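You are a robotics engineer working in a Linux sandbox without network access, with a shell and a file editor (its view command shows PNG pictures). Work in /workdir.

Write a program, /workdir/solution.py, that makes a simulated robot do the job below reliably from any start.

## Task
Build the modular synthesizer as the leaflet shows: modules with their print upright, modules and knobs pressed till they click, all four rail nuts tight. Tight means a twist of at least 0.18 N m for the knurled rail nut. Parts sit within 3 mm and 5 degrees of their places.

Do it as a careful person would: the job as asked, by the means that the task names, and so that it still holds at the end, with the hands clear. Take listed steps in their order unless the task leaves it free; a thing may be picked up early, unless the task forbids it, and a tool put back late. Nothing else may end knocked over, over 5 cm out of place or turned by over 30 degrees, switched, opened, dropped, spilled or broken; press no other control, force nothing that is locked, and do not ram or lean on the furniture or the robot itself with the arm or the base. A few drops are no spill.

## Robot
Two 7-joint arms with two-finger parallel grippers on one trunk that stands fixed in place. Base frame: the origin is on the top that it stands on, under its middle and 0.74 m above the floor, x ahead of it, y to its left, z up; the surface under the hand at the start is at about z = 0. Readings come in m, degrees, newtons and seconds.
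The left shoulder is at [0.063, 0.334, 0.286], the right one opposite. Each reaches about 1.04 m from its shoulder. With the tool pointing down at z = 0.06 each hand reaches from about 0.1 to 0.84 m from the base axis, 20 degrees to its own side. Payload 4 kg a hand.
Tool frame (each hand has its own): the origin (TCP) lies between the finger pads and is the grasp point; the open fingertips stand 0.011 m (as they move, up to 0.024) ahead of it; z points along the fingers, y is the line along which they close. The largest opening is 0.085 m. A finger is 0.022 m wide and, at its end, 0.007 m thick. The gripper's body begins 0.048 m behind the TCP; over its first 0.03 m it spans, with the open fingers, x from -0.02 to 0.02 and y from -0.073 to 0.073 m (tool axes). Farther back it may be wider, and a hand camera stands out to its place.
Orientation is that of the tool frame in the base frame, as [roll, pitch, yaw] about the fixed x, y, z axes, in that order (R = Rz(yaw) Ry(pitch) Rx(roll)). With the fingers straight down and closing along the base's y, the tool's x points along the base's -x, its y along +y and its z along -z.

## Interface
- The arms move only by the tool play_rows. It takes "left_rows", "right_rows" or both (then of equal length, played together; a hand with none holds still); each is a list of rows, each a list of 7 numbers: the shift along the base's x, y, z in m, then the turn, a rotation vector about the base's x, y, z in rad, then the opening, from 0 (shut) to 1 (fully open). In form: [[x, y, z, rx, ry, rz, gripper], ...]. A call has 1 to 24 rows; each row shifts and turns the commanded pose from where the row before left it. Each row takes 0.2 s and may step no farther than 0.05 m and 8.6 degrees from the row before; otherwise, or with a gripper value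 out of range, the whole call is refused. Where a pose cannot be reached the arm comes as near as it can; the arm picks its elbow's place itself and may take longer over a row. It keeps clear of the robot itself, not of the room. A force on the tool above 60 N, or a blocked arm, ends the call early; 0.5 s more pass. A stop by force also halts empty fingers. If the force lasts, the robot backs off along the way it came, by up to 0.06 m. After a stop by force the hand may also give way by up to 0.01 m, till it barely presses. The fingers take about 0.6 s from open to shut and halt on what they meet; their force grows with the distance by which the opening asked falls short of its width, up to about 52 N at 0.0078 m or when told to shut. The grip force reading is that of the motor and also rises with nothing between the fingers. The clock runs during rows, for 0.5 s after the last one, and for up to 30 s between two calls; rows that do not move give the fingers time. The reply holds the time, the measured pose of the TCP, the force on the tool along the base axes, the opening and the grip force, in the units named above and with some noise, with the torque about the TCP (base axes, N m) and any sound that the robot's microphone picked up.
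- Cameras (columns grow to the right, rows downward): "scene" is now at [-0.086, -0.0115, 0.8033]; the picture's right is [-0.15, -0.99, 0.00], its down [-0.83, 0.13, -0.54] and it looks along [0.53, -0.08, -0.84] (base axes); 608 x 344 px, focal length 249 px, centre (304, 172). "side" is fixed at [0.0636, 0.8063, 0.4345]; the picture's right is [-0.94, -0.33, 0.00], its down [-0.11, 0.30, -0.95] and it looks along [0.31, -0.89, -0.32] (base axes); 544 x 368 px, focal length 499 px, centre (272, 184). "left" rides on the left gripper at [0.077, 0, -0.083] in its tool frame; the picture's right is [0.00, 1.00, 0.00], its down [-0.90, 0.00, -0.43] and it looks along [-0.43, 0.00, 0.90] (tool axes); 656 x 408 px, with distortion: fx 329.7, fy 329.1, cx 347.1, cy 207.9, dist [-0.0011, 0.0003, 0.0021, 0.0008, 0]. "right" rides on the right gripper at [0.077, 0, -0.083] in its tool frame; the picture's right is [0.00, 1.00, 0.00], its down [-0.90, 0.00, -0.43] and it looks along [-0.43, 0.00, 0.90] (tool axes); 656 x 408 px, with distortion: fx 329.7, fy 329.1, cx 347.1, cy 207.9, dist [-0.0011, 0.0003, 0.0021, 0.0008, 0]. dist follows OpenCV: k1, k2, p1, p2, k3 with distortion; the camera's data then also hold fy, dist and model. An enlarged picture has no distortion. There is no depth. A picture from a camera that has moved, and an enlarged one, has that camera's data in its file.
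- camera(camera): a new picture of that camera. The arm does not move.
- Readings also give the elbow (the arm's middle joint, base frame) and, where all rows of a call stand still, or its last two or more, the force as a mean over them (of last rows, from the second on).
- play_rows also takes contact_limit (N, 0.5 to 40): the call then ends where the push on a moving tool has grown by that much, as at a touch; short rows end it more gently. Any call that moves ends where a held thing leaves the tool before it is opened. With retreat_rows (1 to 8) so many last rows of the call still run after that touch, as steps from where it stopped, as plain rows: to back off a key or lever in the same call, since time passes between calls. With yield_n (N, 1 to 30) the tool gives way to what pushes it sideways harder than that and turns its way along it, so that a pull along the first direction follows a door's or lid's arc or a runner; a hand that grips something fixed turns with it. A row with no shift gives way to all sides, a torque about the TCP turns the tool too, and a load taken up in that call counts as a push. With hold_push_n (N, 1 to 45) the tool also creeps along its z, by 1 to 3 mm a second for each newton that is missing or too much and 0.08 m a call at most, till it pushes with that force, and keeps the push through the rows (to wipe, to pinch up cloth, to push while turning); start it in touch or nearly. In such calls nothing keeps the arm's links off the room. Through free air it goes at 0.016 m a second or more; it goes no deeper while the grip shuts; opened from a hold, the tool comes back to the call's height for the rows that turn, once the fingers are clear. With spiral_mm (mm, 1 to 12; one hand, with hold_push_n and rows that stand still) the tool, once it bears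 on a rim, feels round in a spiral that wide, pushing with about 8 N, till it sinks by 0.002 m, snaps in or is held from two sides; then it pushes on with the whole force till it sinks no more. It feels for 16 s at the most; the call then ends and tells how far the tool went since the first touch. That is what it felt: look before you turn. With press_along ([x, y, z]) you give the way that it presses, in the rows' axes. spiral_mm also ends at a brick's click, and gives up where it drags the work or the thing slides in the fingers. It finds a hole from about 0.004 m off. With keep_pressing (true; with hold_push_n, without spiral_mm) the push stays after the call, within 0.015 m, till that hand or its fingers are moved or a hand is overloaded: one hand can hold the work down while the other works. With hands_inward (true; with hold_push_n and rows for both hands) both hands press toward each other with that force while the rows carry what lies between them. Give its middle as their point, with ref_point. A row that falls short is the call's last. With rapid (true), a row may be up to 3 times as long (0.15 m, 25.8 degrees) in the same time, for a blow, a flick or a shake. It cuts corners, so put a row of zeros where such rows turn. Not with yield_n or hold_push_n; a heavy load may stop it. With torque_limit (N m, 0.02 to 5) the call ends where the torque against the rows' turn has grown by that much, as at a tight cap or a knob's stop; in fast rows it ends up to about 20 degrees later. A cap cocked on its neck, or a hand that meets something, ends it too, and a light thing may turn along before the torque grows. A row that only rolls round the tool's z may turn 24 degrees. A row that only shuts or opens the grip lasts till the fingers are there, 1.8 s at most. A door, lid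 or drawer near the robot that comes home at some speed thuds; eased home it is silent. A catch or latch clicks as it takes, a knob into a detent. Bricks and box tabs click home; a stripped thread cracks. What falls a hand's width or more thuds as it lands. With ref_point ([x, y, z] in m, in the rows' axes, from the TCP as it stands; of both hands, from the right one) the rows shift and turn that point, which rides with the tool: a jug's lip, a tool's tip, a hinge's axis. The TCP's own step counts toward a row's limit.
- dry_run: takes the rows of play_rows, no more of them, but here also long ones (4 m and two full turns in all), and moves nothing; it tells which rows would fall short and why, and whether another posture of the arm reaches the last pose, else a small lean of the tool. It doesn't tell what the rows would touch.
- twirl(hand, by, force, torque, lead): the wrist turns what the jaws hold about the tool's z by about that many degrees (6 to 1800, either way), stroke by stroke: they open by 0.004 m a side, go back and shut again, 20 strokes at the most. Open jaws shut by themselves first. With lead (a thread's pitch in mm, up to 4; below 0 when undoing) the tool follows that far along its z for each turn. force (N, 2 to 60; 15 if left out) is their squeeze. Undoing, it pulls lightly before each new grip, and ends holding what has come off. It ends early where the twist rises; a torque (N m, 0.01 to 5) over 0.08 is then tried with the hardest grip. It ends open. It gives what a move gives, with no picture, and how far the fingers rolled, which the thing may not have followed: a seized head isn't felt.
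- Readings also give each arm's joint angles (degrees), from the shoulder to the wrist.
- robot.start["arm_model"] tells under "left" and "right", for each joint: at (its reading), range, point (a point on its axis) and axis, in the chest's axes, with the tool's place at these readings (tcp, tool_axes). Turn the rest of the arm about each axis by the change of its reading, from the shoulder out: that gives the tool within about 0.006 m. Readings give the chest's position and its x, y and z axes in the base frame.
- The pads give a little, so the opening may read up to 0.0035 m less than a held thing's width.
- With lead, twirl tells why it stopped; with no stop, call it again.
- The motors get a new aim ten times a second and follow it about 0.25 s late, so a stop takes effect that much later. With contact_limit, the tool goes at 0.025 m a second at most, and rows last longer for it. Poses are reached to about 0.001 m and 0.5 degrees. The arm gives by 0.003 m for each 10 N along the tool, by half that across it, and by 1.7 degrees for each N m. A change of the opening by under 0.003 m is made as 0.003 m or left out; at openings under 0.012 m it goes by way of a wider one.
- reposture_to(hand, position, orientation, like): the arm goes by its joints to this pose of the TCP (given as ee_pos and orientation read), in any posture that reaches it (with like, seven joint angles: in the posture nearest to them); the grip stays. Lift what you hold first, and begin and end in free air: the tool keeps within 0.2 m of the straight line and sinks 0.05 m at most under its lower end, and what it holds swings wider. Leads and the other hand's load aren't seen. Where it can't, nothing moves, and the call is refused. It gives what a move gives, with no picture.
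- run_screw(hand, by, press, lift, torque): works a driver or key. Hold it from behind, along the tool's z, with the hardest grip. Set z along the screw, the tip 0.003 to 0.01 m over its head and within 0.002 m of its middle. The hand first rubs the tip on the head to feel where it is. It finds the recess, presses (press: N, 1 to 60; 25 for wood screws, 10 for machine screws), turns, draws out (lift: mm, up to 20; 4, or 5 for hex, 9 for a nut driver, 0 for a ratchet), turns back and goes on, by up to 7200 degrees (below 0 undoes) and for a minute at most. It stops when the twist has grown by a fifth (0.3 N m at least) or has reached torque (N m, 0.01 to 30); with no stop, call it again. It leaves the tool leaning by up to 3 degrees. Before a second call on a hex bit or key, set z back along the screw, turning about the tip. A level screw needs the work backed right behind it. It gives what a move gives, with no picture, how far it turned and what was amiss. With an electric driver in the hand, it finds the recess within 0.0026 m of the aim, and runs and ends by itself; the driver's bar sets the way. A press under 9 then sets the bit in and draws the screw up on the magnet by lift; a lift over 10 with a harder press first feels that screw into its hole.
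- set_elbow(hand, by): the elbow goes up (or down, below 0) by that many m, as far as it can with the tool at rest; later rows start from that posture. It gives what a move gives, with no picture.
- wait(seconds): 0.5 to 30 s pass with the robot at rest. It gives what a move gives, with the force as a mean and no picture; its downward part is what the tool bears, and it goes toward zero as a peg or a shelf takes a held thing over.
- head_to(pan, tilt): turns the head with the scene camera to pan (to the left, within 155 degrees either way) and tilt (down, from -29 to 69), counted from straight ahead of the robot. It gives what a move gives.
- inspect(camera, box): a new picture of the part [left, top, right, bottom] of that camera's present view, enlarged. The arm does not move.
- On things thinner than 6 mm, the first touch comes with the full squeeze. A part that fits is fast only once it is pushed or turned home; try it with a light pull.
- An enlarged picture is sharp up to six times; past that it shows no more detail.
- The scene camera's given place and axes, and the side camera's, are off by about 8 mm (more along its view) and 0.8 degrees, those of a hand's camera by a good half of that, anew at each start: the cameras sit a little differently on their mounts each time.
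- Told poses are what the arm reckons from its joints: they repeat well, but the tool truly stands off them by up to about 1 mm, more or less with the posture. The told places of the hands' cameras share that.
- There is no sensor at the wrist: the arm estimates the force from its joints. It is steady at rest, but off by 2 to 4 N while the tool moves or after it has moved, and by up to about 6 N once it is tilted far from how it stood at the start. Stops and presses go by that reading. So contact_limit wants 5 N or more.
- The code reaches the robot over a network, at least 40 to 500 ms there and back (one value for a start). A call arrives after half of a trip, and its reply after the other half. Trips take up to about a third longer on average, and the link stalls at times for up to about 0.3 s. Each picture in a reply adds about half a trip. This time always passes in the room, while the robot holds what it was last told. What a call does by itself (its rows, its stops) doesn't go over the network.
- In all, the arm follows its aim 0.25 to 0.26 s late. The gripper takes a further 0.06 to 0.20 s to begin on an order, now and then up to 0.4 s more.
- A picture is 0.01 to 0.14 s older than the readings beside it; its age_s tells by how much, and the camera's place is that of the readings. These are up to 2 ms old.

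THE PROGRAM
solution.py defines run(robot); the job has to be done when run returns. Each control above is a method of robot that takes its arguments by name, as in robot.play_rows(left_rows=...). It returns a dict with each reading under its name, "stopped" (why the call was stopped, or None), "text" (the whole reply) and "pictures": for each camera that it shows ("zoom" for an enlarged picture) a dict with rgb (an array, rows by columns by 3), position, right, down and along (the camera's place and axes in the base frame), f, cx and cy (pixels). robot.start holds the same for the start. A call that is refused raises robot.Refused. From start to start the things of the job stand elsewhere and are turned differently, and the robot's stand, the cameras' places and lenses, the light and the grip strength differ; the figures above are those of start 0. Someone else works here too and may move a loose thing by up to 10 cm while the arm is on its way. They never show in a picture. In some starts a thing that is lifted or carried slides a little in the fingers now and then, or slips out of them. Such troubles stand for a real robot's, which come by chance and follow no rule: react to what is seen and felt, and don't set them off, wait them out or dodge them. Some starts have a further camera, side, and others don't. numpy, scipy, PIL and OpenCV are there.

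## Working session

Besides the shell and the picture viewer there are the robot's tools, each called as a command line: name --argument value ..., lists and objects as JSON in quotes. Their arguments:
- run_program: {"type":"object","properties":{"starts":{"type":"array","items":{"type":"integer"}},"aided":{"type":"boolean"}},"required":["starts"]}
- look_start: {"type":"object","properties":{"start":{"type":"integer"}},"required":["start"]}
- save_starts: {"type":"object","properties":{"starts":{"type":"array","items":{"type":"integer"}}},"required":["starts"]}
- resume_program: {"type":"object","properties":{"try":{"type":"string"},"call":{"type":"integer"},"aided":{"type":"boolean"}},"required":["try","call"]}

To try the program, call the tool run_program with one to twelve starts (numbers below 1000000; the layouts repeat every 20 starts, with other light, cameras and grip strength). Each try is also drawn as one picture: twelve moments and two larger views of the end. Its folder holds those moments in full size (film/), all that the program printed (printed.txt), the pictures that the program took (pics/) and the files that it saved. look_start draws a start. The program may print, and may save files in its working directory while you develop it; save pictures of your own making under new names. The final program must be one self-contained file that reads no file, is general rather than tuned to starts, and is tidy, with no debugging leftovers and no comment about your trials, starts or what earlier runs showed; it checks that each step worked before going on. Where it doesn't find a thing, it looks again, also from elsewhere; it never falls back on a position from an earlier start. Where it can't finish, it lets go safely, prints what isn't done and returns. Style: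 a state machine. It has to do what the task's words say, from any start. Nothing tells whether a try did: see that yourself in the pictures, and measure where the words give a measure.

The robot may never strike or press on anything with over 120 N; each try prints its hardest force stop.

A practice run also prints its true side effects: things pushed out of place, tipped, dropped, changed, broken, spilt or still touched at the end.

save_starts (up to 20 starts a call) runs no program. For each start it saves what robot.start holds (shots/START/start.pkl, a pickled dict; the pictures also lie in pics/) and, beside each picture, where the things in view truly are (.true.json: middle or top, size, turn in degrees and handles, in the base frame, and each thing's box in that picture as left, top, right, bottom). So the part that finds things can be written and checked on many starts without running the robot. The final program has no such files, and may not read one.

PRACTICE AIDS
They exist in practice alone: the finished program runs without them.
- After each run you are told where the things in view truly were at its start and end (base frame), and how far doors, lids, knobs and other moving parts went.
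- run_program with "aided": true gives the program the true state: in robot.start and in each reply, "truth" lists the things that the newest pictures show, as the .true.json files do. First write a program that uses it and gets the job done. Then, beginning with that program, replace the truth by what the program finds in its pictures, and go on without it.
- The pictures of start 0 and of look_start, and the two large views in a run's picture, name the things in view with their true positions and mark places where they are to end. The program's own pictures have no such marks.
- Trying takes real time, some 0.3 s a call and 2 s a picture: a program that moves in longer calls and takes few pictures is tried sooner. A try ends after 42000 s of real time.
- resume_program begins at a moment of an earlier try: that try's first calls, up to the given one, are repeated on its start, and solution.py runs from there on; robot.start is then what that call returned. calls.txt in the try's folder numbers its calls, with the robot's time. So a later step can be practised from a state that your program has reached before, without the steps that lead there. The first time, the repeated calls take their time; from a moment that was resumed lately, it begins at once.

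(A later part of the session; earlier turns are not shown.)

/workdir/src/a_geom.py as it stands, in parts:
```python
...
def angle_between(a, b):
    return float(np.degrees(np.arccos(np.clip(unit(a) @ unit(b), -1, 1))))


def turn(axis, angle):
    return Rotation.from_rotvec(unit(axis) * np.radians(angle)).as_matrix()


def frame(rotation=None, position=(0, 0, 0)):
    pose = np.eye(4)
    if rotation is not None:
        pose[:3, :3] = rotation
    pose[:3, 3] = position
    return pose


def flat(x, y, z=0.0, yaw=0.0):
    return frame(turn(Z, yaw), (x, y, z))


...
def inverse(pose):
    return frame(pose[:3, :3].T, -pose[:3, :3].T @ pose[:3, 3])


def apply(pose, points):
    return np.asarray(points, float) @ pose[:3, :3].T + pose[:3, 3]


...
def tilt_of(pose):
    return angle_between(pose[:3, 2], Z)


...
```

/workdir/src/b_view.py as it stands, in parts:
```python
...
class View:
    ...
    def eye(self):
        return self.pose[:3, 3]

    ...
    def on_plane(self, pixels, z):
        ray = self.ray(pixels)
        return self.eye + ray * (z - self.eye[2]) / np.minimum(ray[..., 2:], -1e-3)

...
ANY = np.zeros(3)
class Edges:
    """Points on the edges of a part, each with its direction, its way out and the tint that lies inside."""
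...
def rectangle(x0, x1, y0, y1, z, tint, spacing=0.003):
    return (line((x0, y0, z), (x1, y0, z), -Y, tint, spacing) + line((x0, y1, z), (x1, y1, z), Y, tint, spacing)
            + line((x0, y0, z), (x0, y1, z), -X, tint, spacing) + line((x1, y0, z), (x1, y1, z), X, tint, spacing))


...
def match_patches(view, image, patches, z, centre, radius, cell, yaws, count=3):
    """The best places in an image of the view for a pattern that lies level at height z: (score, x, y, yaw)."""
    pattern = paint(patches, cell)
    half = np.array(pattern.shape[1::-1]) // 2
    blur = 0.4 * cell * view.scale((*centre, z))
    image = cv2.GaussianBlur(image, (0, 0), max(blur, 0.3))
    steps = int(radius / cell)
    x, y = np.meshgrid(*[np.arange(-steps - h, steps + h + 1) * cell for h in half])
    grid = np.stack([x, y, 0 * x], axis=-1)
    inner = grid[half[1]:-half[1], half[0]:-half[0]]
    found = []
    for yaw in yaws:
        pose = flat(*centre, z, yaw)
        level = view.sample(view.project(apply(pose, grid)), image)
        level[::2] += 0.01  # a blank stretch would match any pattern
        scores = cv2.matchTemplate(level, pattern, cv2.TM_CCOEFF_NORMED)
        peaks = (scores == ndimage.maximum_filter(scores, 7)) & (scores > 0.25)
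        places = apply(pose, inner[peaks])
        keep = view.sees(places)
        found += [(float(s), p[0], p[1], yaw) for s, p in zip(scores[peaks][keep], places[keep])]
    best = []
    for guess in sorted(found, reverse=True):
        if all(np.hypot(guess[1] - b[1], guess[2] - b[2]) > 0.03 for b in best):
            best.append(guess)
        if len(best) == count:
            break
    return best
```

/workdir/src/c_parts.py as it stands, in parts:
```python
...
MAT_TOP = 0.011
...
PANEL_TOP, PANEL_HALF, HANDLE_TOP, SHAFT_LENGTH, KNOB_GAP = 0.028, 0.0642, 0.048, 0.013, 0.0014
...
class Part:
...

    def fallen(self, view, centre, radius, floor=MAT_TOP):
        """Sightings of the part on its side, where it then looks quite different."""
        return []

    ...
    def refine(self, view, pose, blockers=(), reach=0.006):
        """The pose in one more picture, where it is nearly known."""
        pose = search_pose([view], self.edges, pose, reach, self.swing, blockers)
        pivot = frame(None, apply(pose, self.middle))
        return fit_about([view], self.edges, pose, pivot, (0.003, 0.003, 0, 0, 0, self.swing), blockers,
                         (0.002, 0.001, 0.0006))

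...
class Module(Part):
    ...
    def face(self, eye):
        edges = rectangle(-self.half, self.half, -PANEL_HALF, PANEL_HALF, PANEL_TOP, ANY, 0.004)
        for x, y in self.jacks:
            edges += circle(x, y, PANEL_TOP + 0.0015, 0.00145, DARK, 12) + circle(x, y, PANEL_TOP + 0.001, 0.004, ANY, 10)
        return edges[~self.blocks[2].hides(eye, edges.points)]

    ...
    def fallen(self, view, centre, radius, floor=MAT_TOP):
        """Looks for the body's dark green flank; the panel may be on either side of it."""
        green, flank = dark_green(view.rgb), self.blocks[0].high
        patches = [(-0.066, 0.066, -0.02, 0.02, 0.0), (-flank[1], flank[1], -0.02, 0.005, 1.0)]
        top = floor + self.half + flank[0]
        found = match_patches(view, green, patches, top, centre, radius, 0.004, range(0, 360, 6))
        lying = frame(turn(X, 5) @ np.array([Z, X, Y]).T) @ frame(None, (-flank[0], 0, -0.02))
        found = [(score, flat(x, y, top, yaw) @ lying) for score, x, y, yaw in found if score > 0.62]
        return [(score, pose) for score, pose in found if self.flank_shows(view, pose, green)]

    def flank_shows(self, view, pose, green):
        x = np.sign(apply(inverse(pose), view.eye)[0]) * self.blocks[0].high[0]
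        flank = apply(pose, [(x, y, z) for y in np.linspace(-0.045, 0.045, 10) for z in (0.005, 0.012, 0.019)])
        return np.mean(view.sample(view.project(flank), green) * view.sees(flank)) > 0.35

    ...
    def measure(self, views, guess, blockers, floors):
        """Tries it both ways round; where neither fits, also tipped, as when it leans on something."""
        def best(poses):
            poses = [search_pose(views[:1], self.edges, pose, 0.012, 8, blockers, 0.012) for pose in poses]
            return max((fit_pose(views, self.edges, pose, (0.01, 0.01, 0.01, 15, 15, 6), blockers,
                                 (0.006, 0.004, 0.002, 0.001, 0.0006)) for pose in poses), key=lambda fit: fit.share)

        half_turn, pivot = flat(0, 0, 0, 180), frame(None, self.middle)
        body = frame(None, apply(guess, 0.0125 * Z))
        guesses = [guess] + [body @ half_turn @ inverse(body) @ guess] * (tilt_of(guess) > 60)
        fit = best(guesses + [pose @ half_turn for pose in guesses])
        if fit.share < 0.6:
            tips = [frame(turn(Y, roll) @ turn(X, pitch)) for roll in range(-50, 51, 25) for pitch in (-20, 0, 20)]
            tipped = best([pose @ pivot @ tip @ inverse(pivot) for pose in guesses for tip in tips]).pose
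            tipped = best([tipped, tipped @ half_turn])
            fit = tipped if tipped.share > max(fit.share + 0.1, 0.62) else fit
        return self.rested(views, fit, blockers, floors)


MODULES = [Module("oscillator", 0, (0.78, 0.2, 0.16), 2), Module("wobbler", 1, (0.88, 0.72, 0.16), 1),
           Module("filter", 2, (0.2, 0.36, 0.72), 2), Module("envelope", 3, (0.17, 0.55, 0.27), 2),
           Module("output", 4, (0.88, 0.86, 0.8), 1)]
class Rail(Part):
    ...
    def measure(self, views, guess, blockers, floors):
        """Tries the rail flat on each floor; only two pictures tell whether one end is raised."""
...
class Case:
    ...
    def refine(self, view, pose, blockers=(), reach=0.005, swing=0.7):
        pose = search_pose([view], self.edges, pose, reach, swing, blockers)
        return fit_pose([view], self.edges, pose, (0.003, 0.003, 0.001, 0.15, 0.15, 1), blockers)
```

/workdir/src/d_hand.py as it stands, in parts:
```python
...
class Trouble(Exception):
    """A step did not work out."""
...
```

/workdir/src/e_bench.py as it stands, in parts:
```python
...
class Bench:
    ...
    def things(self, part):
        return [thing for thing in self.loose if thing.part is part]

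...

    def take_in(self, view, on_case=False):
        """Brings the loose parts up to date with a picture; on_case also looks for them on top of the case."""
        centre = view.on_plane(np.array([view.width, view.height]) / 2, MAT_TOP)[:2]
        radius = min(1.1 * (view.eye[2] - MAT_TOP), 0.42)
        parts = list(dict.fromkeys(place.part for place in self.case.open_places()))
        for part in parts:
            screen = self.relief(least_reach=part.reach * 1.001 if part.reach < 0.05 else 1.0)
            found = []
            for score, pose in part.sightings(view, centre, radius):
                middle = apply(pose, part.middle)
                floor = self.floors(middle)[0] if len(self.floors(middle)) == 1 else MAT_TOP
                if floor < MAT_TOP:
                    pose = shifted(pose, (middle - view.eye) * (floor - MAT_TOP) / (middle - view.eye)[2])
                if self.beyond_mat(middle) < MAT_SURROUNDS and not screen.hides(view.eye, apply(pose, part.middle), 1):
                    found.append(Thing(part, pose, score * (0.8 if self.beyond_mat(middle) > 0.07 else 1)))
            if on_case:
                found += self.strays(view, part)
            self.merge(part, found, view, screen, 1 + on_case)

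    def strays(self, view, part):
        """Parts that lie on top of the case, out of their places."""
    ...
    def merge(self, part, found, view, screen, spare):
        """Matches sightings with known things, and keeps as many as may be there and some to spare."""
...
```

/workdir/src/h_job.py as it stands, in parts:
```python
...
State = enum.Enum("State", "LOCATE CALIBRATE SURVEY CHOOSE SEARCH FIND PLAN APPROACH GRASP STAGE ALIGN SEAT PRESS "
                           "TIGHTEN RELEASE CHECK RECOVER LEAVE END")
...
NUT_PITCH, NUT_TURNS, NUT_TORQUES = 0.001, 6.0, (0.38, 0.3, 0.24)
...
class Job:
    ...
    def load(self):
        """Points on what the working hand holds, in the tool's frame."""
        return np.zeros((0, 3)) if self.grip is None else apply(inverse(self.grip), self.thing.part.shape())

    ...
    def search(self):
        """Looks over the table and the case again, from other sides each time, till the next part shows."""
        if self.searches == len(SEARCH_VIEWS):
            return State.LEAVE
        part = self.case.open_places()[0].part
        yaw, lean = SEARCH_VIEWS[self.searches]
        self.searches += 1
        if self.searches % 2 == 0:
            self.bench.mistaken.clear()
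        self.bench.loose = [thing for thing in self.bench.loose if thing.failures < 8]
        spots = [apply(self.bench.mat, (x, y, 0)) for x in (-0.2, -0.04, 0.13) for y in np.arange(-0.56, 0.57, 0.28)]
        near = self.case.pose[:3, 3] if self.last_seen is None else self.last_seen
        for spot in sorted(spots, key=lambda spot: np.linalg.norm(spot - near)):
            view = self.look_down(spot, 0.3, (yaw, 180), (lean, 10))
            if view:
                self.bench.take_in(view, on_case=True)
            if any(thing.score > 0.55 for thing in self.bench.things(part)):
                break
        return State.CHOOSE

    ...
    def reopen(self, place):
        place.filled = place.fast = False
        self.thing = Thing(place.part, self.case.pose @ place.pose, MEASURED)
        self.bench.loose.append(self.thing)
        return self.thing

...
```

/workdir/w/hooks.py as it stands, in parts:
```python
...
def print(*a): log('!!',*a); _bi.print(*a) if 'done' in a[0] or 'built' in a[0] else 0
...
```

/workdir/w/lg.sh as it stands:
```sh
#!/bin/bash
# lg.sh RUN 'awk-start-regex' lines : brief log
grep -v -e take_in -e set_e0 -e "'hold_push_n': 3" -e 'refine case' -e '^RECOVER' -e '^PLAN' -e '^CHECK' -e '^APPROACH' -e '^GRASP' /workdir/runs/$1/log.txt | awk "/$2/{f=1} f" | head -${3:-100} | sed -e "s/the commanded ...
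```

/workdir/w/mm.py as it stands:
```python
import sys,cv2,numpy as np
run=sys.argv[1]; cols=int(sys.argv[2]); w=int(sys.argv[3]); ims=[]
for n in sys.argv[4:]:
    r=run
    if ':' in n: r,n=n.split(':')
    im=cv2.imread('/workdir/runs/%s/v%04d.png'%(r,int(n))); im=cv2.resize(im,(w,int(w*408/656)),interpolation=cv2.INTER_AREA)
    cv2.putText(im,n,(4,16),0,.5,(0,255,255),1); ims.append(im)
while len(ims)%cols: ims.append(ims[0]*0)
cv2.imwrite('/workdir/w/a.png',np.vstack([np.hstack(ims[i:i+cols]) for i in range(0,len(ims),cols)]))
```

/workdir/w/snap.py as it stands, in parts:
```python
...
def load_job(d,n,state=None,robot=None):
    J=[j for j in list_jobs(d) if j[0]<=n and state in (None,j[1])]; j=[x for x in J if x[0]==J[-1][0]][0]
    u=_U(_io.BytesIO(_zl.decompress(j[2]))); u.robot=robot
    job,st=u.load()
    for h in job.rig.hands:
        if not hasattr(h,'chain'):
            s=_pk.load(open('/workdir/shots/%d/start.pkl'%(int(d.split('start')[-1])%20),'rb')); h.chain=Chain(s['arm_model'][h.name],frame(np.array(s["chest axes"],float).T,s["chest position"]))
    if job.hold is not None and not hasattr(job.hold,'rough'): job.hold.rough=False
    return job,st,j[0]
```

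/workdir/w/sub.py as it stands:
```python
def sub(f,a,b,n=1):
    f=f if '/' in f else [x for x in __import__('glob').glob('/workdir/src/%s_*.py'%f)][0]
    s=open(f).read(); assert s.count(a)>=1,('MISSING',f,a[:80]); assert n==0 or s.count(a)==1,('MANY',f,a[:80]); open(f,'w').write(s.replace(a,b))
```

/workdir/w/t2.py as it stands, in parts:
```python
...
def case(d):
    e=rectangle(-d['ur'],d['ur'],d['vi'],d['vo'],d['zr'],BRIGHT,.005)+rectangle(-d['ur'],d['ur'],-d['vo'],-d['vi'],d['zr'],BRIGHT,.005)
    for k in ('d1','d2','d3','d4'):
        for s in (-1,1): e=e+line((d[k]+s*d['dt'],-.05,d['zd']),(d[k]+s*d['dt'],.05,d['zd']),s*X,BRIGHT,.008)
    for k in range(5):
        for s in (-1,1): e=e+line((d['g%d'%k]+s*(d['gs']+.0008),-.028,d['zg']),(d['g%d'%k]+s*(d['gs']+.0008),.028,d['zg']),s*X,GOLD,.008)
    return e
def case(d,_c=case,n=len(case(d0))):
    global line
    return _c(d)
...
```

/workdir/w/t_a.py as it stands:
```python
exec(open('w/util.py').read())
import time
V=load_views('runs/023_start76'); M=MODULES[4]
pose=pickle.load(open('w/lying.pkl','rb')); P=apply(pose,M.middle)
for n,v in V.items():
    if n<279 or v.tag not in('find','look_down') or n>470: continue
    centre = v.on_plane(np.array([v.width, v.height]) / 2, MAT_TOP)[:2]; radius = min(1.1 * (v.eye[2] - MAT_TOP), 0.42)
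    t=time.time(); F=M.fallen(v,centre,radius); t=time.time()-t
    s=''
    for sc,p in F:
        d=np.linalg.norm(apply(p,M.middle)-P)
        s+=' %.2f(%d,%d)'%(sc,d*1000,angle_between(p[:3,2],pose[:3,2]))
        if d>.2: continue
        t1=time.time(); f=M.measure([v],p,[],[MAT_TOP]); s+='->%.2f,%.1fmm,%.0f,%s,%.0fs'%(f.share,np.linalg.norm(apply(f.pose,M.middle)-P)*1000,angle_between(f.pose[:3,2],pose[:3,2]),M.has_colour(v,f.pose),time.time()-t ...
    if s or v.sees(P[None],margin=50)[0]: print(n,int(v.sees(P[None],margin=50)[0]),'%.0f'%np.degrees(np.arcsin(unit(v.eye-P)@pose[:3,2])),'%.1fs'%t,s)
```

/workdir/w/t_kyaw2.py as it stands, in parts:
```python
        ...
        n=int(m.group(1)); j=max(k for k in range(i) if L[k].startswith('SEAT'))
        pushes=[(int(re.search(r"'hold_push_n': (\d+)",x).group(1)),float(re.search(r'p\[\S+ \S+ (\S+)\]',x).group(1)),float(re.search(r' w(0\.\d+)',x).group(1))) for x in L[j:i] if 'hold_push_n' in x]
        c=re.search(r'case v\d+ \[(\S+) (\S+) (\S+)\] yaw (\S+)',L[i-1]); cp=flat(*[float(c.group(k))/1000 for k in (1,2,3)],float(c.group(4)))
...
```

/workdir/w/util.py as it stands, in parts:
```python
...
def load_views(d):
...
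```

```bash
cd /workdir && cat > w/e.py <<'E'
from sub import sub
sub('c','''        lying = frame(turn(X, 5) @ np.array([Z, X, Y]).T) @ frame(None, (-flank[0], 0, -0.02))
        found = [(score, flat(x, y, top, yaw) @ lying) for score, x, y, yaw in found if score > 0.62]
        return [(score, pose) for score, pose in found if self.flank_shows(view, pose, green)]
''','''        lying = frame(turn(X, 5) @ np.array([Z, X, Y]).T) @ frame(None, (-flank[0], 0, -0.0125))
        sightings = []
        for score, x, y, yaw in found:
            poses = [flat(x, y, top, yaw) @ flat(0, -0.0075, 0, half_turn) @ lying for half_turn in (0, 180)]
            if score > 0.62 and self.flank_shows(view, poses[0], green):
                sightings.append((score, max((self.refine(view, pose) for pose in poses), key=lambda fit: fit.share).pose))
        return sightings
''')
sub('c','''        body = frame(None, apply(guess, 0.0125 * Z))
        guesses = [guess] + [body @ half_turn @ inverse(body) @ guess] * (tilt_of(guess) > 60)
        fit = best(guesses + [pose @ half_turn for pose in guesses])
''','''        fit = best([guess, guess @ half_turn])
''')
sub('c','''best([pose @ pivot @ tip @ inverse(pivot) for pose in guesses for tip in tips]).pose''','''best([guess @ pivot @ tip @ inverse(pivot) for tip in tips]).pose''')
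sub('c','''    def fallen(self, view, centre, radius, floor=MAT_TOP):
        """Sightings''','''    def fallen(self, view, centre, radius):
        """Sightings''')
sub('c','''    def fallen(self, view, centre, radius, floor=MAT_TOP):
        """Looks''','''    def fallen(self, view, centre, radius):
        """Looks''')
sub('c','top = floor + self.half + flank[0]','top = MAT_TOP + self.half + flank[0]')
sub('e','''    def take_in(self, view, on_case=False):
        """Brings the loose parts up to date with a picture; on_case also looks for them on top of the case."""
''','''    def take_in(self, view, astray=False):
        """Brings the loose parts up to date with a picture; astray also looks on top of the case, and for a fallen one."""
''')
sub('e','''            found = []
            for score, pose in part.sightings(view, centre, radius):
''','''            found, sightings = [], part.sightings(view, centre, radius)
            if part is parts[0] and (astray or any(tilt_of(thing.pose) > 45 for thing in self.things(part))):
                sightings += part.fallen(view, centre, radius)
            for score, pose in sightings:
''')
sub('e','''            if on_case:
                found += self.strays(view, part)
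            self.merge(part, found, view, screen, 1 + on_case)''','''            if astray:
                found += self.strays(view, part)
            self.merge(part, found, view, screen, 1 + astray)''')
sub('h','on_case=','astray=',0)
E
(cd w && python e.py); python w/t_a.py | awk '$2==1'
```

```text
279 1 -25 0.3s  0.94(3,0)->0.70,10.3mm,8,True,0s
285 1 23 0.3s  0.84(1,0)->0.70,2.8mm,1,True,1s
293 1 23 0.3s  0.94(1,0)->0.74,0.6mm,0,True,1s
297 1 31 0.3s  0.92(1,0)->0.63,2.0mm,2,True,0s
301 1 27 0.3s  0.88(1,0)->0.71,0.4mm,0,True,0s
305 1 33 0.3s  0.91(1,0)->0.64,2.6mm,2,True,0s
309 1 9 0.2s  0.95(1,0)->0.86,0.8mm,0,True,0s
429 1 24 0.2s  0.95(1,0)->0.73,0.5mm,0,True,1s
432 1 23 0.3s  0.84(1,0)->0.68,2.3mm,1,True,0s
440 1 23 0.3s  0.93(1,0)->0.73,0.4mm,0,True,0s
444 1 31 0.2s  0.92(1,0)->0.64,2.3mm,2,True,0s
448 1 27 0.3s  0.88(1,0)->0.72,0.2mm,0,True,1s
452 1 33 0.4s  0.90(1,0)->0.66,2.6mm,2,True,0s
456 1 8 0.2s  0.91(1,0)->0.81,2.8mm,0,True,0s
462 1 21 0.3s  0.83(1,0)->0.71,2.6mm,0,True,1s
470 1 24 0.3s  0.93(1,0)->0.74,0.5mm,0,True,1s
```

```bash
cd /workdir && cat > w/t_c.py <<'E'
exec(open('w/util.py').read())
V=load_views('runs/023_start76'); M=MODULES[4]
pose=pickle.load(open('w/lying.pkl','rb')); P=apply(pose,M.middle)
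for a,b in ((279,285),(285,297),(297,305),(305,309),(456,309),(444,448),(452,440),(462,470),(279,334)):
    v=V[a]; centre = v.on_plane(np.array([v.width, v.height]) / 2, MAT_TOP)[:2]; radius = min(1.1 * (v.eye[2] - MAT_TOP), 0.42)
    p=M.fallen(v,centre,radius)[0][1]
    f1=M.measure([v],p,[],[MAT_TOP]); f=M.measure([v,V[b]],f1.pose,[],[MAT_TOP])
    H=np.array([0,0,.043])
    print(a,b,'base %.0f'%(np.linalg.norm(v.eye-V[b].eye)*1000),*['%.2f %s %.1f |'%(x.share,np.round((apply(x.pose,H)-apply(pose,H))*1000,1),angle_between(x.pose[:3,2],pose[:3,2])) for x in (f1,f)])
E
python w/t_c.py
```

```text
279 285 base 288 0.70 [  0.8   0.2 -12.4] 8.0 | 0.63 [ 1.4 -1.  -2.5] 0.5 |
285 297 base 140 0.70 [ 1.1 -0.9 -2.2] 0.6 | 0.63 [ 0.  -0.  -0.1] 0.1 |
297 305 base 74 0.63 [0.3 0.  2.6] 2.3 | 0.64 [ 0.3 -0.   2.5] 2.2 |
305 309 base 137 0.64 [0.3 0.3 3.1] 2.1 | 0.72 [-0.   0.1  0. ] 0.2 |
456 309 base 115 0.81 [-1.2 -0.  -2.5] 0.2 | 0.83 [-0.2  0.1 -0.9] 0.0 |
444 448 base 22 0.64 [0.4 0.  2.9] 2.3 | 0.67 [-0.1 -0.   0. ] 0.0 |
452 440 base 145 0.66 [0.3 0.3 3.1] 2.0 | 0.68 [0.1 0.1 0.1] 0.0 |
462 470 base 80 0.71 [ 1.1 -1.  -2. ] 0.4 | 0.73 [ 0.1 -0.2 -0.3] 0.2 |
279 334 base 113 0.70 [  0.8   0.2 -12.4] 8.0 | 0.55 [ 1.5 -2.7 -4.9] 6.9 |
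```

```bash
cd /workdir && cat > w/e.py <<'E'
from sub import sub
sub('c','''    def face(self, eye):
        edges = rectangle(-self.half, self.half, -PANEL_HALF, PANEL_HALF, PANEL_TOP, ANY, 0.004)
''','''    def face(self, eye, rim=True):
        edges = rectangle(-self.half, self.half, -PANEL_HALF, PANEL_HALF, PANEL_TOP, ANY, 0.004) if rim else Edges()
''')
sub('c','''        if facing > 0.5:
            return self.face(eye)
        edges = self.face(eye) if facing > 0.3 else Edges()
''','''        if facing > 0.66:
            return self.face(eye)
        edges = self.face(eye, rim=False) if facing > 0.3 else Edges()
''')
E
(cd w && python e.py); python w/t_c.py
```

```text
279 285 base 288 0.70 [  0.8   0.2 -12.4] 8.0 | 0.66 [ 1.4 -1.  -2.5] 0.5 |
285 297 base 140 0.77 [ 1.2 -1.  -2.3] 0.6 | 0.75 [ 0.  -0.  -0.3] 0.2 |
297 305 base 74 0.76 [-0.  -0.1 -0.5] 0.1 | 0.75 [ 0.  -0.1 -0.4] 0.2 |
305 309 base 137 0.75 [-0.3 -1.  -1.7] 0.7 | 0.79 [-0.   0.1 -0.1] 0.0 |
456 309 base 115 0.81 [-1.2 -0.  -2.5] 0.2 | 0.83 [-0.2  0.1 -0.9] 0.0 |
444 448 base 22 0.78 [ 0.  -0.  -0.1] 0.1 | 0.78 [-0.1 -0.1 -0.1] 0.1 |
452 440 base 145 0.74 [ 0.1 -0.2 -0.3] 0.2 | 0.75 [0.1 0.1 0.1] 0.2 |
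462 470 base 80 0.77 [ 1.2 -1.  -2. ] 0.5 | 0.78 [ 0.2 -0.2 -0.3] 0.2 |
279 334 base 113 0.70 [  0.8   0.2 -12.4] 8.0 | 0.55 [ 1.5 -2.7 -4.9] 6.9 |
```

```bash
cd /workdir && cat > w/e.py <<'E'
from sub import sub
sub('h','''        if place.turns > NUT_TURNS + 2 * len(NUT_TORQUES):
            return State.LEAVE
''','''        if place.turns > NUT_TURNS + 2 * len(NUT_TORQUES):
            place.failures += 1
            if place.failures > 2:
                return State.LEAVE
            self.reopen(place)
            raise Trouble(f"the {place.label} does not get tight")
''')
sub('c','''        self.turns = 0.0
''','''        self.turns, self.failures = 0.0, 0
''')
E
(cd w && python e.py); sed -i 's/^    if job.hold is not None and not hasattr/    for p in job.case.places: p.failures=getattr(p,"failures",0)\n&/' w/snap.py; grep -n -e '^RECOVER' -e '^!!' runs/023_start76/log.txt | head -3 | cut -c1-150;  grep -n -e '^RECOVER' runs/023_start62/log.txt; cat dev.sh
./dev.sh "RESUME=('023_start76',273,'RECOVER')" "STOP=lambda job,st: job.case.places[4].fast or job.troubles>8"
```

```text
116:!! approach: the envelope module is not where it was
117:RECOVER [207 t343 real 529] 
169:!! align: the right hand was stopped: stopped in row 5 (right hand): the held thing left the tool; the commanded pose is now the measured one
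166:RECOVER [270 t475 real 683] 
370:RECOVER [597 t1554 real 2716] 
#!/bin/bash
# dev.sh ["python lines"]: builds the logging version
cd /workdir; cat src/[a-z]_*.py w/snap.py w/hooks.py > solution.py; for a in "$@"; do echo "$a" >> solution.py; done
python -m py_compile solution.py && rm -rf __pycache__
```

```bash
cd /workdir && ./dev.sh "RESUME=('023_start76',270,'RECOVER')" "STOP=lambda job,st: job.case.places[4].fast and st.name=='CHOOSE' or job.troubles>8"; sed -n 266,274p runs/023_start76/calls.txt | cut -c1-160
```

```text
266 428.1 s inspect
267 429.9 s play_rows
268 432.1 s play_rows
269 433.6 s play_rows
270 434.9 s play_rows
271 436.6 s play_rows
272 437.0 s dry_run
273 438.4 s play_rows
274 440.1 s play_rows
```

resume_program --try "023_start76" --call 270

```text
start 76: the program crashed; ended at 435 s after 0 calls; force stops 0; side effects: mc output is still touched; picture: runs/024_start76/film.png
truly, at the start (base frame, m): module case middle [0.35, -0.15, 0.046], turned -90.0 degrees; clamp rail middle [0.475, -0.15, 0.017], turned -91.0 degrees; clamp rail middle [0.514, -0.1, 0.017], turned 86.0 degrees; oscillator module middle [0.485, 0.095, 0.035], turned -90.0 degrees; wobbler module middle [0.293, 0.195, 0.035], turned -34.0 degrees; filter module middle [0.496, 0.258, 0.035], turned -126.0 degrees; envelope module middle [0.485, -0.385, 0.035], turned -90.0 degrees; output module middle [0.32, 0.085, 0.035], turned -90.0 degrees; knurled rail nut middle [0.563, -0.561, 0.019], turned 149.0 degrees; knurled rail nut middle [0.469, -0.595, 0.019], turned 0.0 degrees; knurled rail nut middle [0.612, -0.426, 0.013], turned 78.0 degrees; knurled rail nut middle [0.576, -0.478, 0.019], turned -118.0 degrees; module knob middle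 [0.298, -0.43, 0.02], turned -73.0 degrees; module knob middle [0.203, -0.393, 0.009], turned -148.0 degrees; module knob middle [0.306, -0.563, 0.02], turned -60.0 degrees; module knob middle [0.268, -0.367, 0.02], turned 38.0 degrees
truly, at the end (base frame, m): module case middle [0.35, -0.15, 0.046], turned -90.0 degrees; clamp rail middle [0.475, -0.15, 0.017], turned -91.0 degrees; clamp rail middle [0.514, -0.1, 0.017], turned 86.0 degrees; oscillator module middle [0.35, -0.054, 0.053], turned -90.0 degrees; wobbler module middle [0.35, -0.104, 0.053], turned -90.0 degrees; filter module middle [0.35, -0.153, 0.053], turned -90.0 degrees; envelope module middle [0.35, -0.206, 0.053], turned -90.0 degrees; output module middle [0.32, 0.085, 0.035], turned -90.0 degrees; knurled rail nut middle [0.563, -0.561, 0.019], turned 149.0 degrees; knurled rail nut middle [0.469, -0.595, 0.019], turned 0.0 degrees; knurled rail nut middle [0.612, -0.426, 0.013], turned 78.0 degrees; knurled rail nut middle [0.576, -0.478, 0.019], turned -118.0 degrees; module knob middle [0.298, -0.43, 0.02], turned -73.0 degrees; module knob middle [0.203, -0.393, 0.009], turned -148.0 degrees; module knob middle [0.306, -0.563, 0.02], turned -60.0 degrees; module knob middle [0.268, -0.367, 0.02], turned 38.0 degrees
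Traceback (most recent call last):
  File "solution.py", line 2660, in run
    job,st,n=load_job('/workdir/runs/'+RESUME[0],RESUME[1],RESUME[2] if len(RESUME)>2 else None,robot); assert n==RESUME[1],n
                                                                                                               ^^^^^^^^^^^^
AssertionError: 207
```

```bash
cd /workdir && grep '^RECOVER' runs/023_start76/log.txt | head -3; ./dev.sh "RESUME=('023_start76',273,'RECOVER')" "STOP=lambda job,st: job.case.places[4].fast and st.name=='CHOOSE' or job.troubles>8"
```

```text
RECOVER [207 t343 real 529] 
RECOVER [273 t438 real 662] 
```

resume_program --try "023_start76" --call 273

```text
start 76: the program ran to its end; ended at 614 s after 98 calls; force stops 0; side effects: none; picture: runs/025_start76/film.png
truly, at the start (base frame, m): module case middle [0.35, -0.15, 0.046], turned -90.0 degrees; clamp rail middle [0.475, -0.15, 0.017], turned -91.0 degrees; clamp rail middle [0.514, -0.1, 0.017], turned 86.0 degrees; oscillator module middle [0.485, 0.095, 0.035], turned -90.0 degrees; wobbler module middle [0.293, 0.195, 0.035], turned -34.0 degrees; filter module middle [0.496, 0.258, 0.035], turned -126.0 degrees; envelope module middle [0.485, -0.385, 0.035], turned -90.0 degrees; output module middle [0.32, 0.085, 0.035], turned -90.0 degrees; knurled rail nut middle [0.563, -0.561, 0.019], turned 149.0 degrees; knurled rail nut middle [0.469, -0.595, 0.019], turned 0.0 degrees; knurled rail nut middle [0.612, -0.426, 0.013], turned 78.0 degrees; knurled rail nut middle [0.576, -0.478, 0.019], turned -118.0 degrees; module knob middle [0.298, -0.43, 0.02], turned -73.0 degrees; module knob middle [0.203, -0.393, 0.009], turned -148.0 degrees; module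 knob middle [0.306, -0.563, 0.02], turned -60.0 degrees; module knob middle [0.268, -0.367, 0.02], turned 38.0 degrees
truly, at the end (base frame, m): module case middle [0.35, -0.15, 0.046], turned -90.0 degrees; clamp rail middle [0.475, -0.15, 0.017], turned -91.0 degrees; clamp rail middle [0.514, -0.1, 0.017], turned 86.0 degrees; oscillator module middle [0.35, -0.054, 0.053], turned -90.0 degrees; wobbler module middle [0.35, -0.105, 0.053], turned -90.0 degrees; filter module middle [0.35, -0.153, 0.053], turned -90.0 degrees; envelope module middle [0.35, -0.206, 0.053], turned -90.0 degrees; output module middle [0.35, -0.254, 0.053], turned -90.0 degrees; knurled rail nut middle [0.563, -0.561, 0.019], turned 149.0 degrees; knurled rail nut middle [0.469, -0.595, 0.019], turned 0.0 degrees; knurled rail nut middle [0.612, -0.426, 0.013], turned 78.0 degrees; knurled rail nut middle [0.576, -0.478, 0.019], turned -118.0 degrees; module knob middle [0.298, -0.43, 0.02], turned -73.0 degrees; module knob middle [0.203, -0.393, 0.009], turned -148.0 degrees; module knob middle [0.306, -0.563, 0.02], turned -60.0 degrees; module knob middle [0.268, -0.367, 0.02], turned 38.0 degrees
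```

```bash
cd /workdir && w/lg.sh 025_start76 '.' 90 190; python w/mm.py 025_start76 4 420 $(ls runs/025_start76 | grep '^v0' | sed 's/v0*//;s/.png//' | head -16)
```

```text
    refine v279 moved [-1.1 0.5 -0.0] yaw -3.37 share 0.37 
    refine v279 moved [-0.5 2.7 0.0] yaw -0.24 share 0.15 
CHOOSE [279 t446] r elbow 0.65 j[  55   29    0   88    6   71 -149]
FIND [279 t446] output module [320.8 109.5 35.1]
    refine v282 moved [-1.3 1.1 -0.0] yaw -0.30 share 0.71 
    refine v282 moved [-2.1 2.6 -0.0] yaw -0.31 share 0.31 
    measure v[283] output module [319.8 84.6 27.0] yaw -58.54 tilt 84.50 share 0.72 
    measure v[283, 286] output module [320.7 83.0 31.5] yaw -86.16 tilt 86.24 share 0.58 (9.5s)
    grasp left cost 11.9 direct False lean -26 yaw 270 
    refine v293 moved [-0.2 0.3 0.0] yaw -0.04 share 0.76 
   [299 t487.7] l play_8 {lim: 10} p[321.2 133.7 50.8] o[-179.5, 26.3, 90.1] F[2.1, -1.0, 0.1] w0.0213  
STAGE [302 t492] 
    in_hand v303 [-0.0 -0.3 -0.0][ 0. -0.  0.] 
    in_hand v309 [0.0 -0.1 0.0][ 0.  0. -0.] 
   [310 t512.4] l play_9 {lim: 11} p[431.1 80.7 63.3] o[-179.9, -60.0, -135.1] F[3.1, 1.1, 3.6] w0.0081  
FIND [312 t515] output module [420.0 69.1 39.8]
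    measure v[317] output module [418.2 66.4 11.0] yaw 44.95 tilt 0.00 share 0.94 
    grasp left cost 0.3 direct True lean 0 yaw 225 
   [319 t535.7] l repos0 {} p[417.5 65.1 170.9] o[-179.9, 0.2, 44.7] F[1.2, -1.7, -0.1] w0.0851  [array([ 26,  25,  11,  94, -21,  65, 113], dtype=int32), array([ 36,  26,   0,  98,   0,  54
    refine v323 moved [-0.7 0.1 0.0] yaw -0.16 share 0.72 
   [329 t550.0] l play_8 {lim: 10} p[416.4 66.4 68.3] o[-179.9, 0.2, 45.2] F[3.0, -1.9, 1.4] w0.0213  
ALIGN [332 t555] 
   [334 t556.6] l play_23 {} p[411.7 43.4 151.9] o[-179.9, -0.3, 35.2] F[1.4, 0.4, -0.8] w0.0  4 (left hand): the held thing left the tool 
!! align: the left hand was stopped:  4 (left hand): the held thing left the tool; 
CHOOSE [340 t564] l elbow 0.67 j[ 50  23   1  98  11  57 -90]
FIND [340 t564] output module [420.0 64.6 39.0]
    measure v[344] output module [419.1 65.2 11.0] yaw 44.43 tilt 0.00 share 0.98 
    grasp left cost 0.0 direct True lean 0 yaw 224 
    refine v348 moved [-0.3 -0.4 -0.0] yaw -0.16 share 0.75 
   [350 t580.1] l play_8 {lim: 10} p[418.8 64.2 68.0] o[-179.9, 0.1, 44.2] F[1.6, -0.4, -0.8] w0.0216  
ALIGN [353 t584] 
    in_hand v357 [0.8 -0.5 1.9][0.   1.17 0.  ] 
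SEAT [358 t592] output module offsets [-0.5 -1.5 -1.1 -0.5 -1.4 -1.0]
   [362 t601.6] l play_13 {lim: 6} p[350.0 -253.5 91.6] o[-179.8, 0.5, -90.1] F[1.9, -1.1, 0.1] w0.0081  13 (left hand): TOUCH 
   [363 t603.3] l play_5 {push: 7} p[350.3 -254.2 91.5] o[-179.8, 0.4, -90.1] F[1.2, 1.0, 5.5] w0.0081  
PRESS [363 t603] offsets [0.5 -1.7 3.5 0.5 -1.6 3.5]
   [364 t605.0] l play_5 {push: 15} p[350.4 -254.1 91.3] o[-179.8, 0.3, -90.0] F[-0.3, 3.3, 13.8] w0.0081  
   [365 t606.6] l play_5 {push: 25} p[350.4 -254.1 91.1] o[-179.6, 0.3, -90.0] F[-1.1, 7.1, 23.4] w0.0081  
RELEASE [366 t608] offsets [0.6 -1.2 1.8 0.6 -1.0 2.1]
    shows_fitted v371 output module True [0.0 0.0 -0.0][-0.   -0.   -0.06] share 0.92 
CHOOSE [371 t613] l elbow 0.52 j[ 60  56 -10  46   9  78  21]
```

View /workdir/w/a.png

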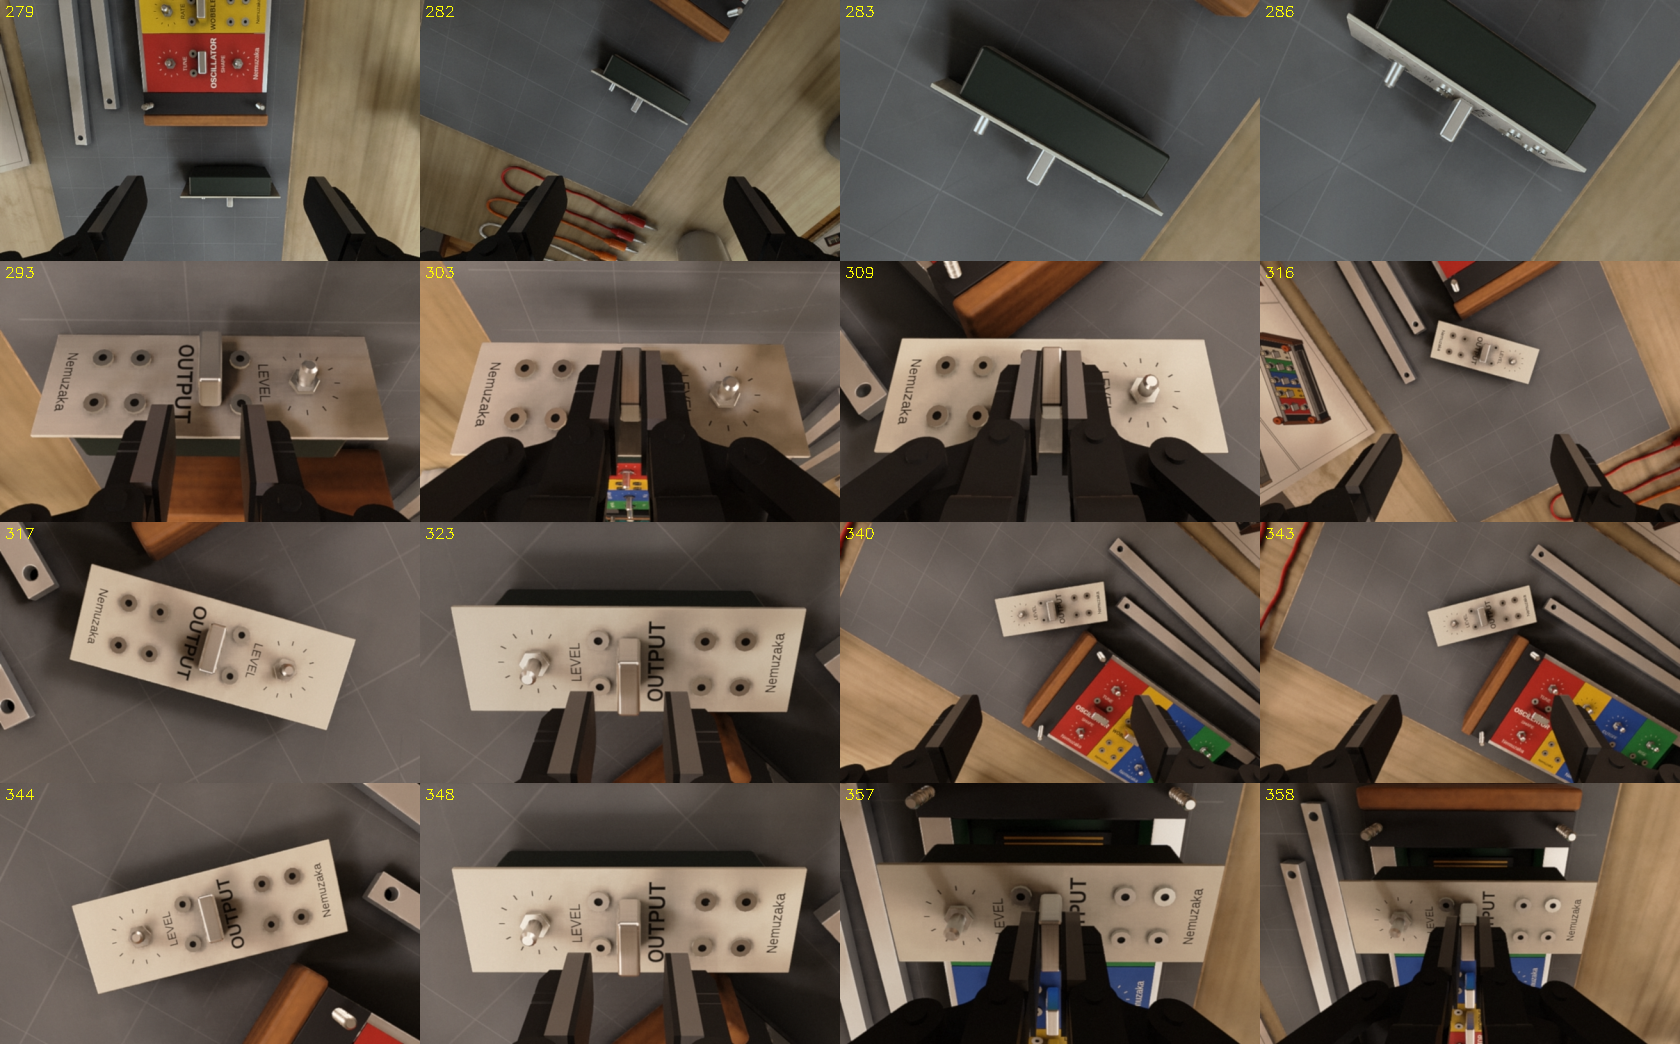

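```bash
cd /workdir && grep -v -e take_in -e set_e0 -e "'hold_push_n': 3" runs/023_start74/log.txt | awk '/^FIND.*wobbler/{f=1} f' | head -75 | sed -e "s/the commanded pose is now the measured one//" -e "s/'hold_push_n'/push/" -e "s/'contact_limit'/lim/" -e 's/ real [0-9]*//' -e 's/stopped in row//' | cut -c1-170
```

```text
FIND [122 t212] wobbler module [287.2 204.5 39.0]
    measure v[129] wobbler module [287.0 202.9 11.0] yaw -66.36 tilt 0.00 share 1.00 
PLAN [129 t222] 
    grasp left cost 0.9 direct True lean -0 yaw -66 
APPROACH [129 t222] 
    refine v133 moved [-0.1 -0.8 0.0] yaw 0.07 share 0.75 
GRASP [133 t231] 
   [139 t241.3] l play_8 {lim: 10} p[286.0 201.8 68.9] o[-179.5, 0.0, 113.7] F[-0.4, -1.4, -1.5] w0.0216  
ALIGN [142 t246] 
    in_hand v146 [-0.1 0.1 -0.0][ 0. -0. -0.] 
    refine case v147 [351.3 -150.1 11.0] yaw -89.95 tilt 0.03 moved [1.4 0.5 0.5] yaw 0.02 share 0.94 doubt 0.17 
SEAT [147 t251] wobbler module offsets [-1.4 0.0 -0.7 -1.4 -0.4 -0.3]
   [149 t256.4] l play_13 {lim: 6} p[352.0 -104.2 111.8] o[179.8, 0.3, 90.4] F[-1.8, -0.1, -3.2] w0.0081  5 (left hand): TOUCH 
   [150 t258.1] l play_5 {push: 7} p[351.0 -104.9 110.4] o[179.3, 0.3, 90.4] F[-4.6, 1.6, 7.0] w0.0083  
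!! seat: the wobbler module did not go into its place
RECOVER [150 t258] 
ALIGN [151 t260] 
    in_hand v154 [-0.3 0.2 0.0][-0. -0. -0.] 
    refine case v155 [351.3 -150.2 11.1] yaw -89.93 tilt 0.02 moved [0.0 -0.1 0.1] yaw 0.02 share 0.87 doubt 0.17 
SEAT [155 t262] wobbler module offsets [0.2 -0.6 -0.8 0.2 -0.7 -1.0]
   [164 t277.5] l play_12 {lim: 6} p[351.2 -104.7 111.9] o[179.8, 0.1, 89.8] F[-1.2, 0.4, -0.2] w0.0081  4 (left hand): TOUCH 
   [165 t279.2] l play_5 {push: 7} p[350.7 -105.2 110.7] o[179.3, 0.3, 89.8] F[-2.3, 1.6, 5.1] w0.0081  
!! seat: the wobbler module did not go into its place
RECOVER [165 t279] 
ALIGN [166 t281] 
    in_hand v169 [-0.2 0.1 0.0][-0. -0.  0.] 
    refine case v170 [351.3 -150.2 10.8] yaw -89.96 tilt 0.04 moved [-0.1 0.1 -0.2] yaw -0.03 share 0.90 doubt 0.17 
SEAT [170 t283] wobbler module offsets [-0.3 0.2 0.5 -0.3 0.5 -0.0]
   [172 t288.5] l play_13 {lim: 6} p[351.1 -104.4 111.5] o[179.8, 0.2, 90.3] F[0.1, 0.1, -0.2] w0.0081  6 (left hand): TOUCH 
   [173 t290.1] l play_5 {push: 7} p[350.7 -104.6 110.8] o[179.4, 0.3, 90.3] F[-2.6, 0.5, 6.6] w0.0081  
!! seat: the wobbler module did not go into its place
RECOVER [173 t290] 
STAGE [174 t292] 
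    in_hand v175 [-0.4 -0.2 -0.9][ 0.    0.27 -0.  ] 
    in_hand v178 [-0.0 -0.0 0.0][-0. -0. -0.] 
   [179 t300.6] l play_9 {lim: 11} p[459.7 51.2 68.4] o[-180.0, 0.4, 89.8] F[0.5, 0.9, 0.0] w0.0081  
FIND [181 t304] wobbler module [460.0 50.1 39.4]
    measure v[186] wobbler module [461.7 52.5 11.0] yaw -90.14 tilt 0.00 share 0.94 
PLAN [186 t308] 
    grasp left cost 0.0 direct True lean 0 yaw 270 
APPROACH [186 t308] 
    refine v190 moved [0.3 -0.5 0.0] yaw -0.01 share 0.80 
GRASP [190 t315] 
   [192 t319.1] l play_8 {lim: 10} p[462.4 52.0 68.3] o[179.8, 0.0, 89.8] F[-0.5, -0.2, -1.3] w0.0221  
ALIGN [195 t324] 
    in_hand v198 [-0.2 0.3 -0.0][ 0. -0. -0.] 
    refine case v199 [351.4 -150.4 10.9] yaw -89.96 tilt 0.06 moved [0.1 -0.3 0.0] yaw 0.00 share 0.91 doubt 0.17 
SEAT [199 t327] wobbler module offsets [0.1 -0.2 0.4 0.1 0.3 0.2]
   [201 t332.1] l play_13 {lim: 6} p[350.6 -104.5 114.0] o[-179.8, -0.4, 89.9] F[-2.5, -0.9, -1.0] w0.0081  4 (left hand): TOUCH 
   [202 t333.8] l play_5 {push: 7} p[349.3 -105.9 112.4] o[-180.0, -0.4, 89.8] F[-6.0, 0.6, 6.6] w0.0081  
!! seat: the wobbler module did not go into its place
RECOVER [202 t334] 
STAGE [203 t336] 
    in_hand v204 [-0.0 0.5 0.0][-0.  0.  0.] 
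    in_hand v207 [-0.0 0.3 0.0][-0. -0.  0.] 
   [208 t344.1] l play_9 {lim: 11} p[459.3 51.2 71.9] o[179.8, -0.1, 90.3] F[-1.4, 0.0, 5.0] w0.0081  
FIND [210 t348] wobbler module [460.5 50.9 42.6]
    measure v[215] wobbler module [461.3 51.5 11.0] yaw -89.61 tilt 0.00 share 0.95 
PLAN [215 t352] 
    grasp left cost 0.0 direct True lean -0 yaw -90 
APPROACH [215 t352] 
    refine v219 moved [0.0 -0.8 0.0] yaw 0.03 share 0.77 
GRASP [219 t359] 
   [225 t369.6] l play_8 {lim: 10} p[461.1 50.2 68.0] o[-180.0, 0.0, 90.2] F[0.7, -0.3, -1.7] w0.0213  
ALIGN [228 t374] 
    in_hand v231 [-0.0 -0.1 0.0][-0. -0. -0.] 
    refine case v232 [351.3 -150.5 11.0] yaw -89.97 tilt 0.08 moved [-0.0 -0.1 0.2] yaw -0.01 share 0.90 doubt 0.17 
SEAT [232 t378] wobbler module offsets [0.0 0.1 0.1 0.0 -0.2 -0.4]
   [236 t385.7] l play_12 {lim: 6} p[351.5 -105.9 111.6] o[179.9, -0.1, 90.3] F[-0.7, 0.5, -0.9] w0.0081  4 (left hand): TOUCH 
   [237 t387.4] l play_5 {push: 7} p[350.9 -106.0 110.3] o[179.6, 0.0, 90.2] F[-2.9, -0.1, 5.7] w0.0081  
!! seat: the wobbler module did not go into its place
RECOVER [237 t387] 
   [240 t392.6] l play_5 {lim: 14} p[459.9 49.6 68.5] o[-179.6, -0.1, 89.8] F[-0.3, -1.7, -0.5] w0.0081  
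CHOOSE [242 t396] l elbow 0.63 j[  32   36   -4   93    2   51 -127]
FIND [242 t396] wobbler module [459.6 50.2 39.5]
```

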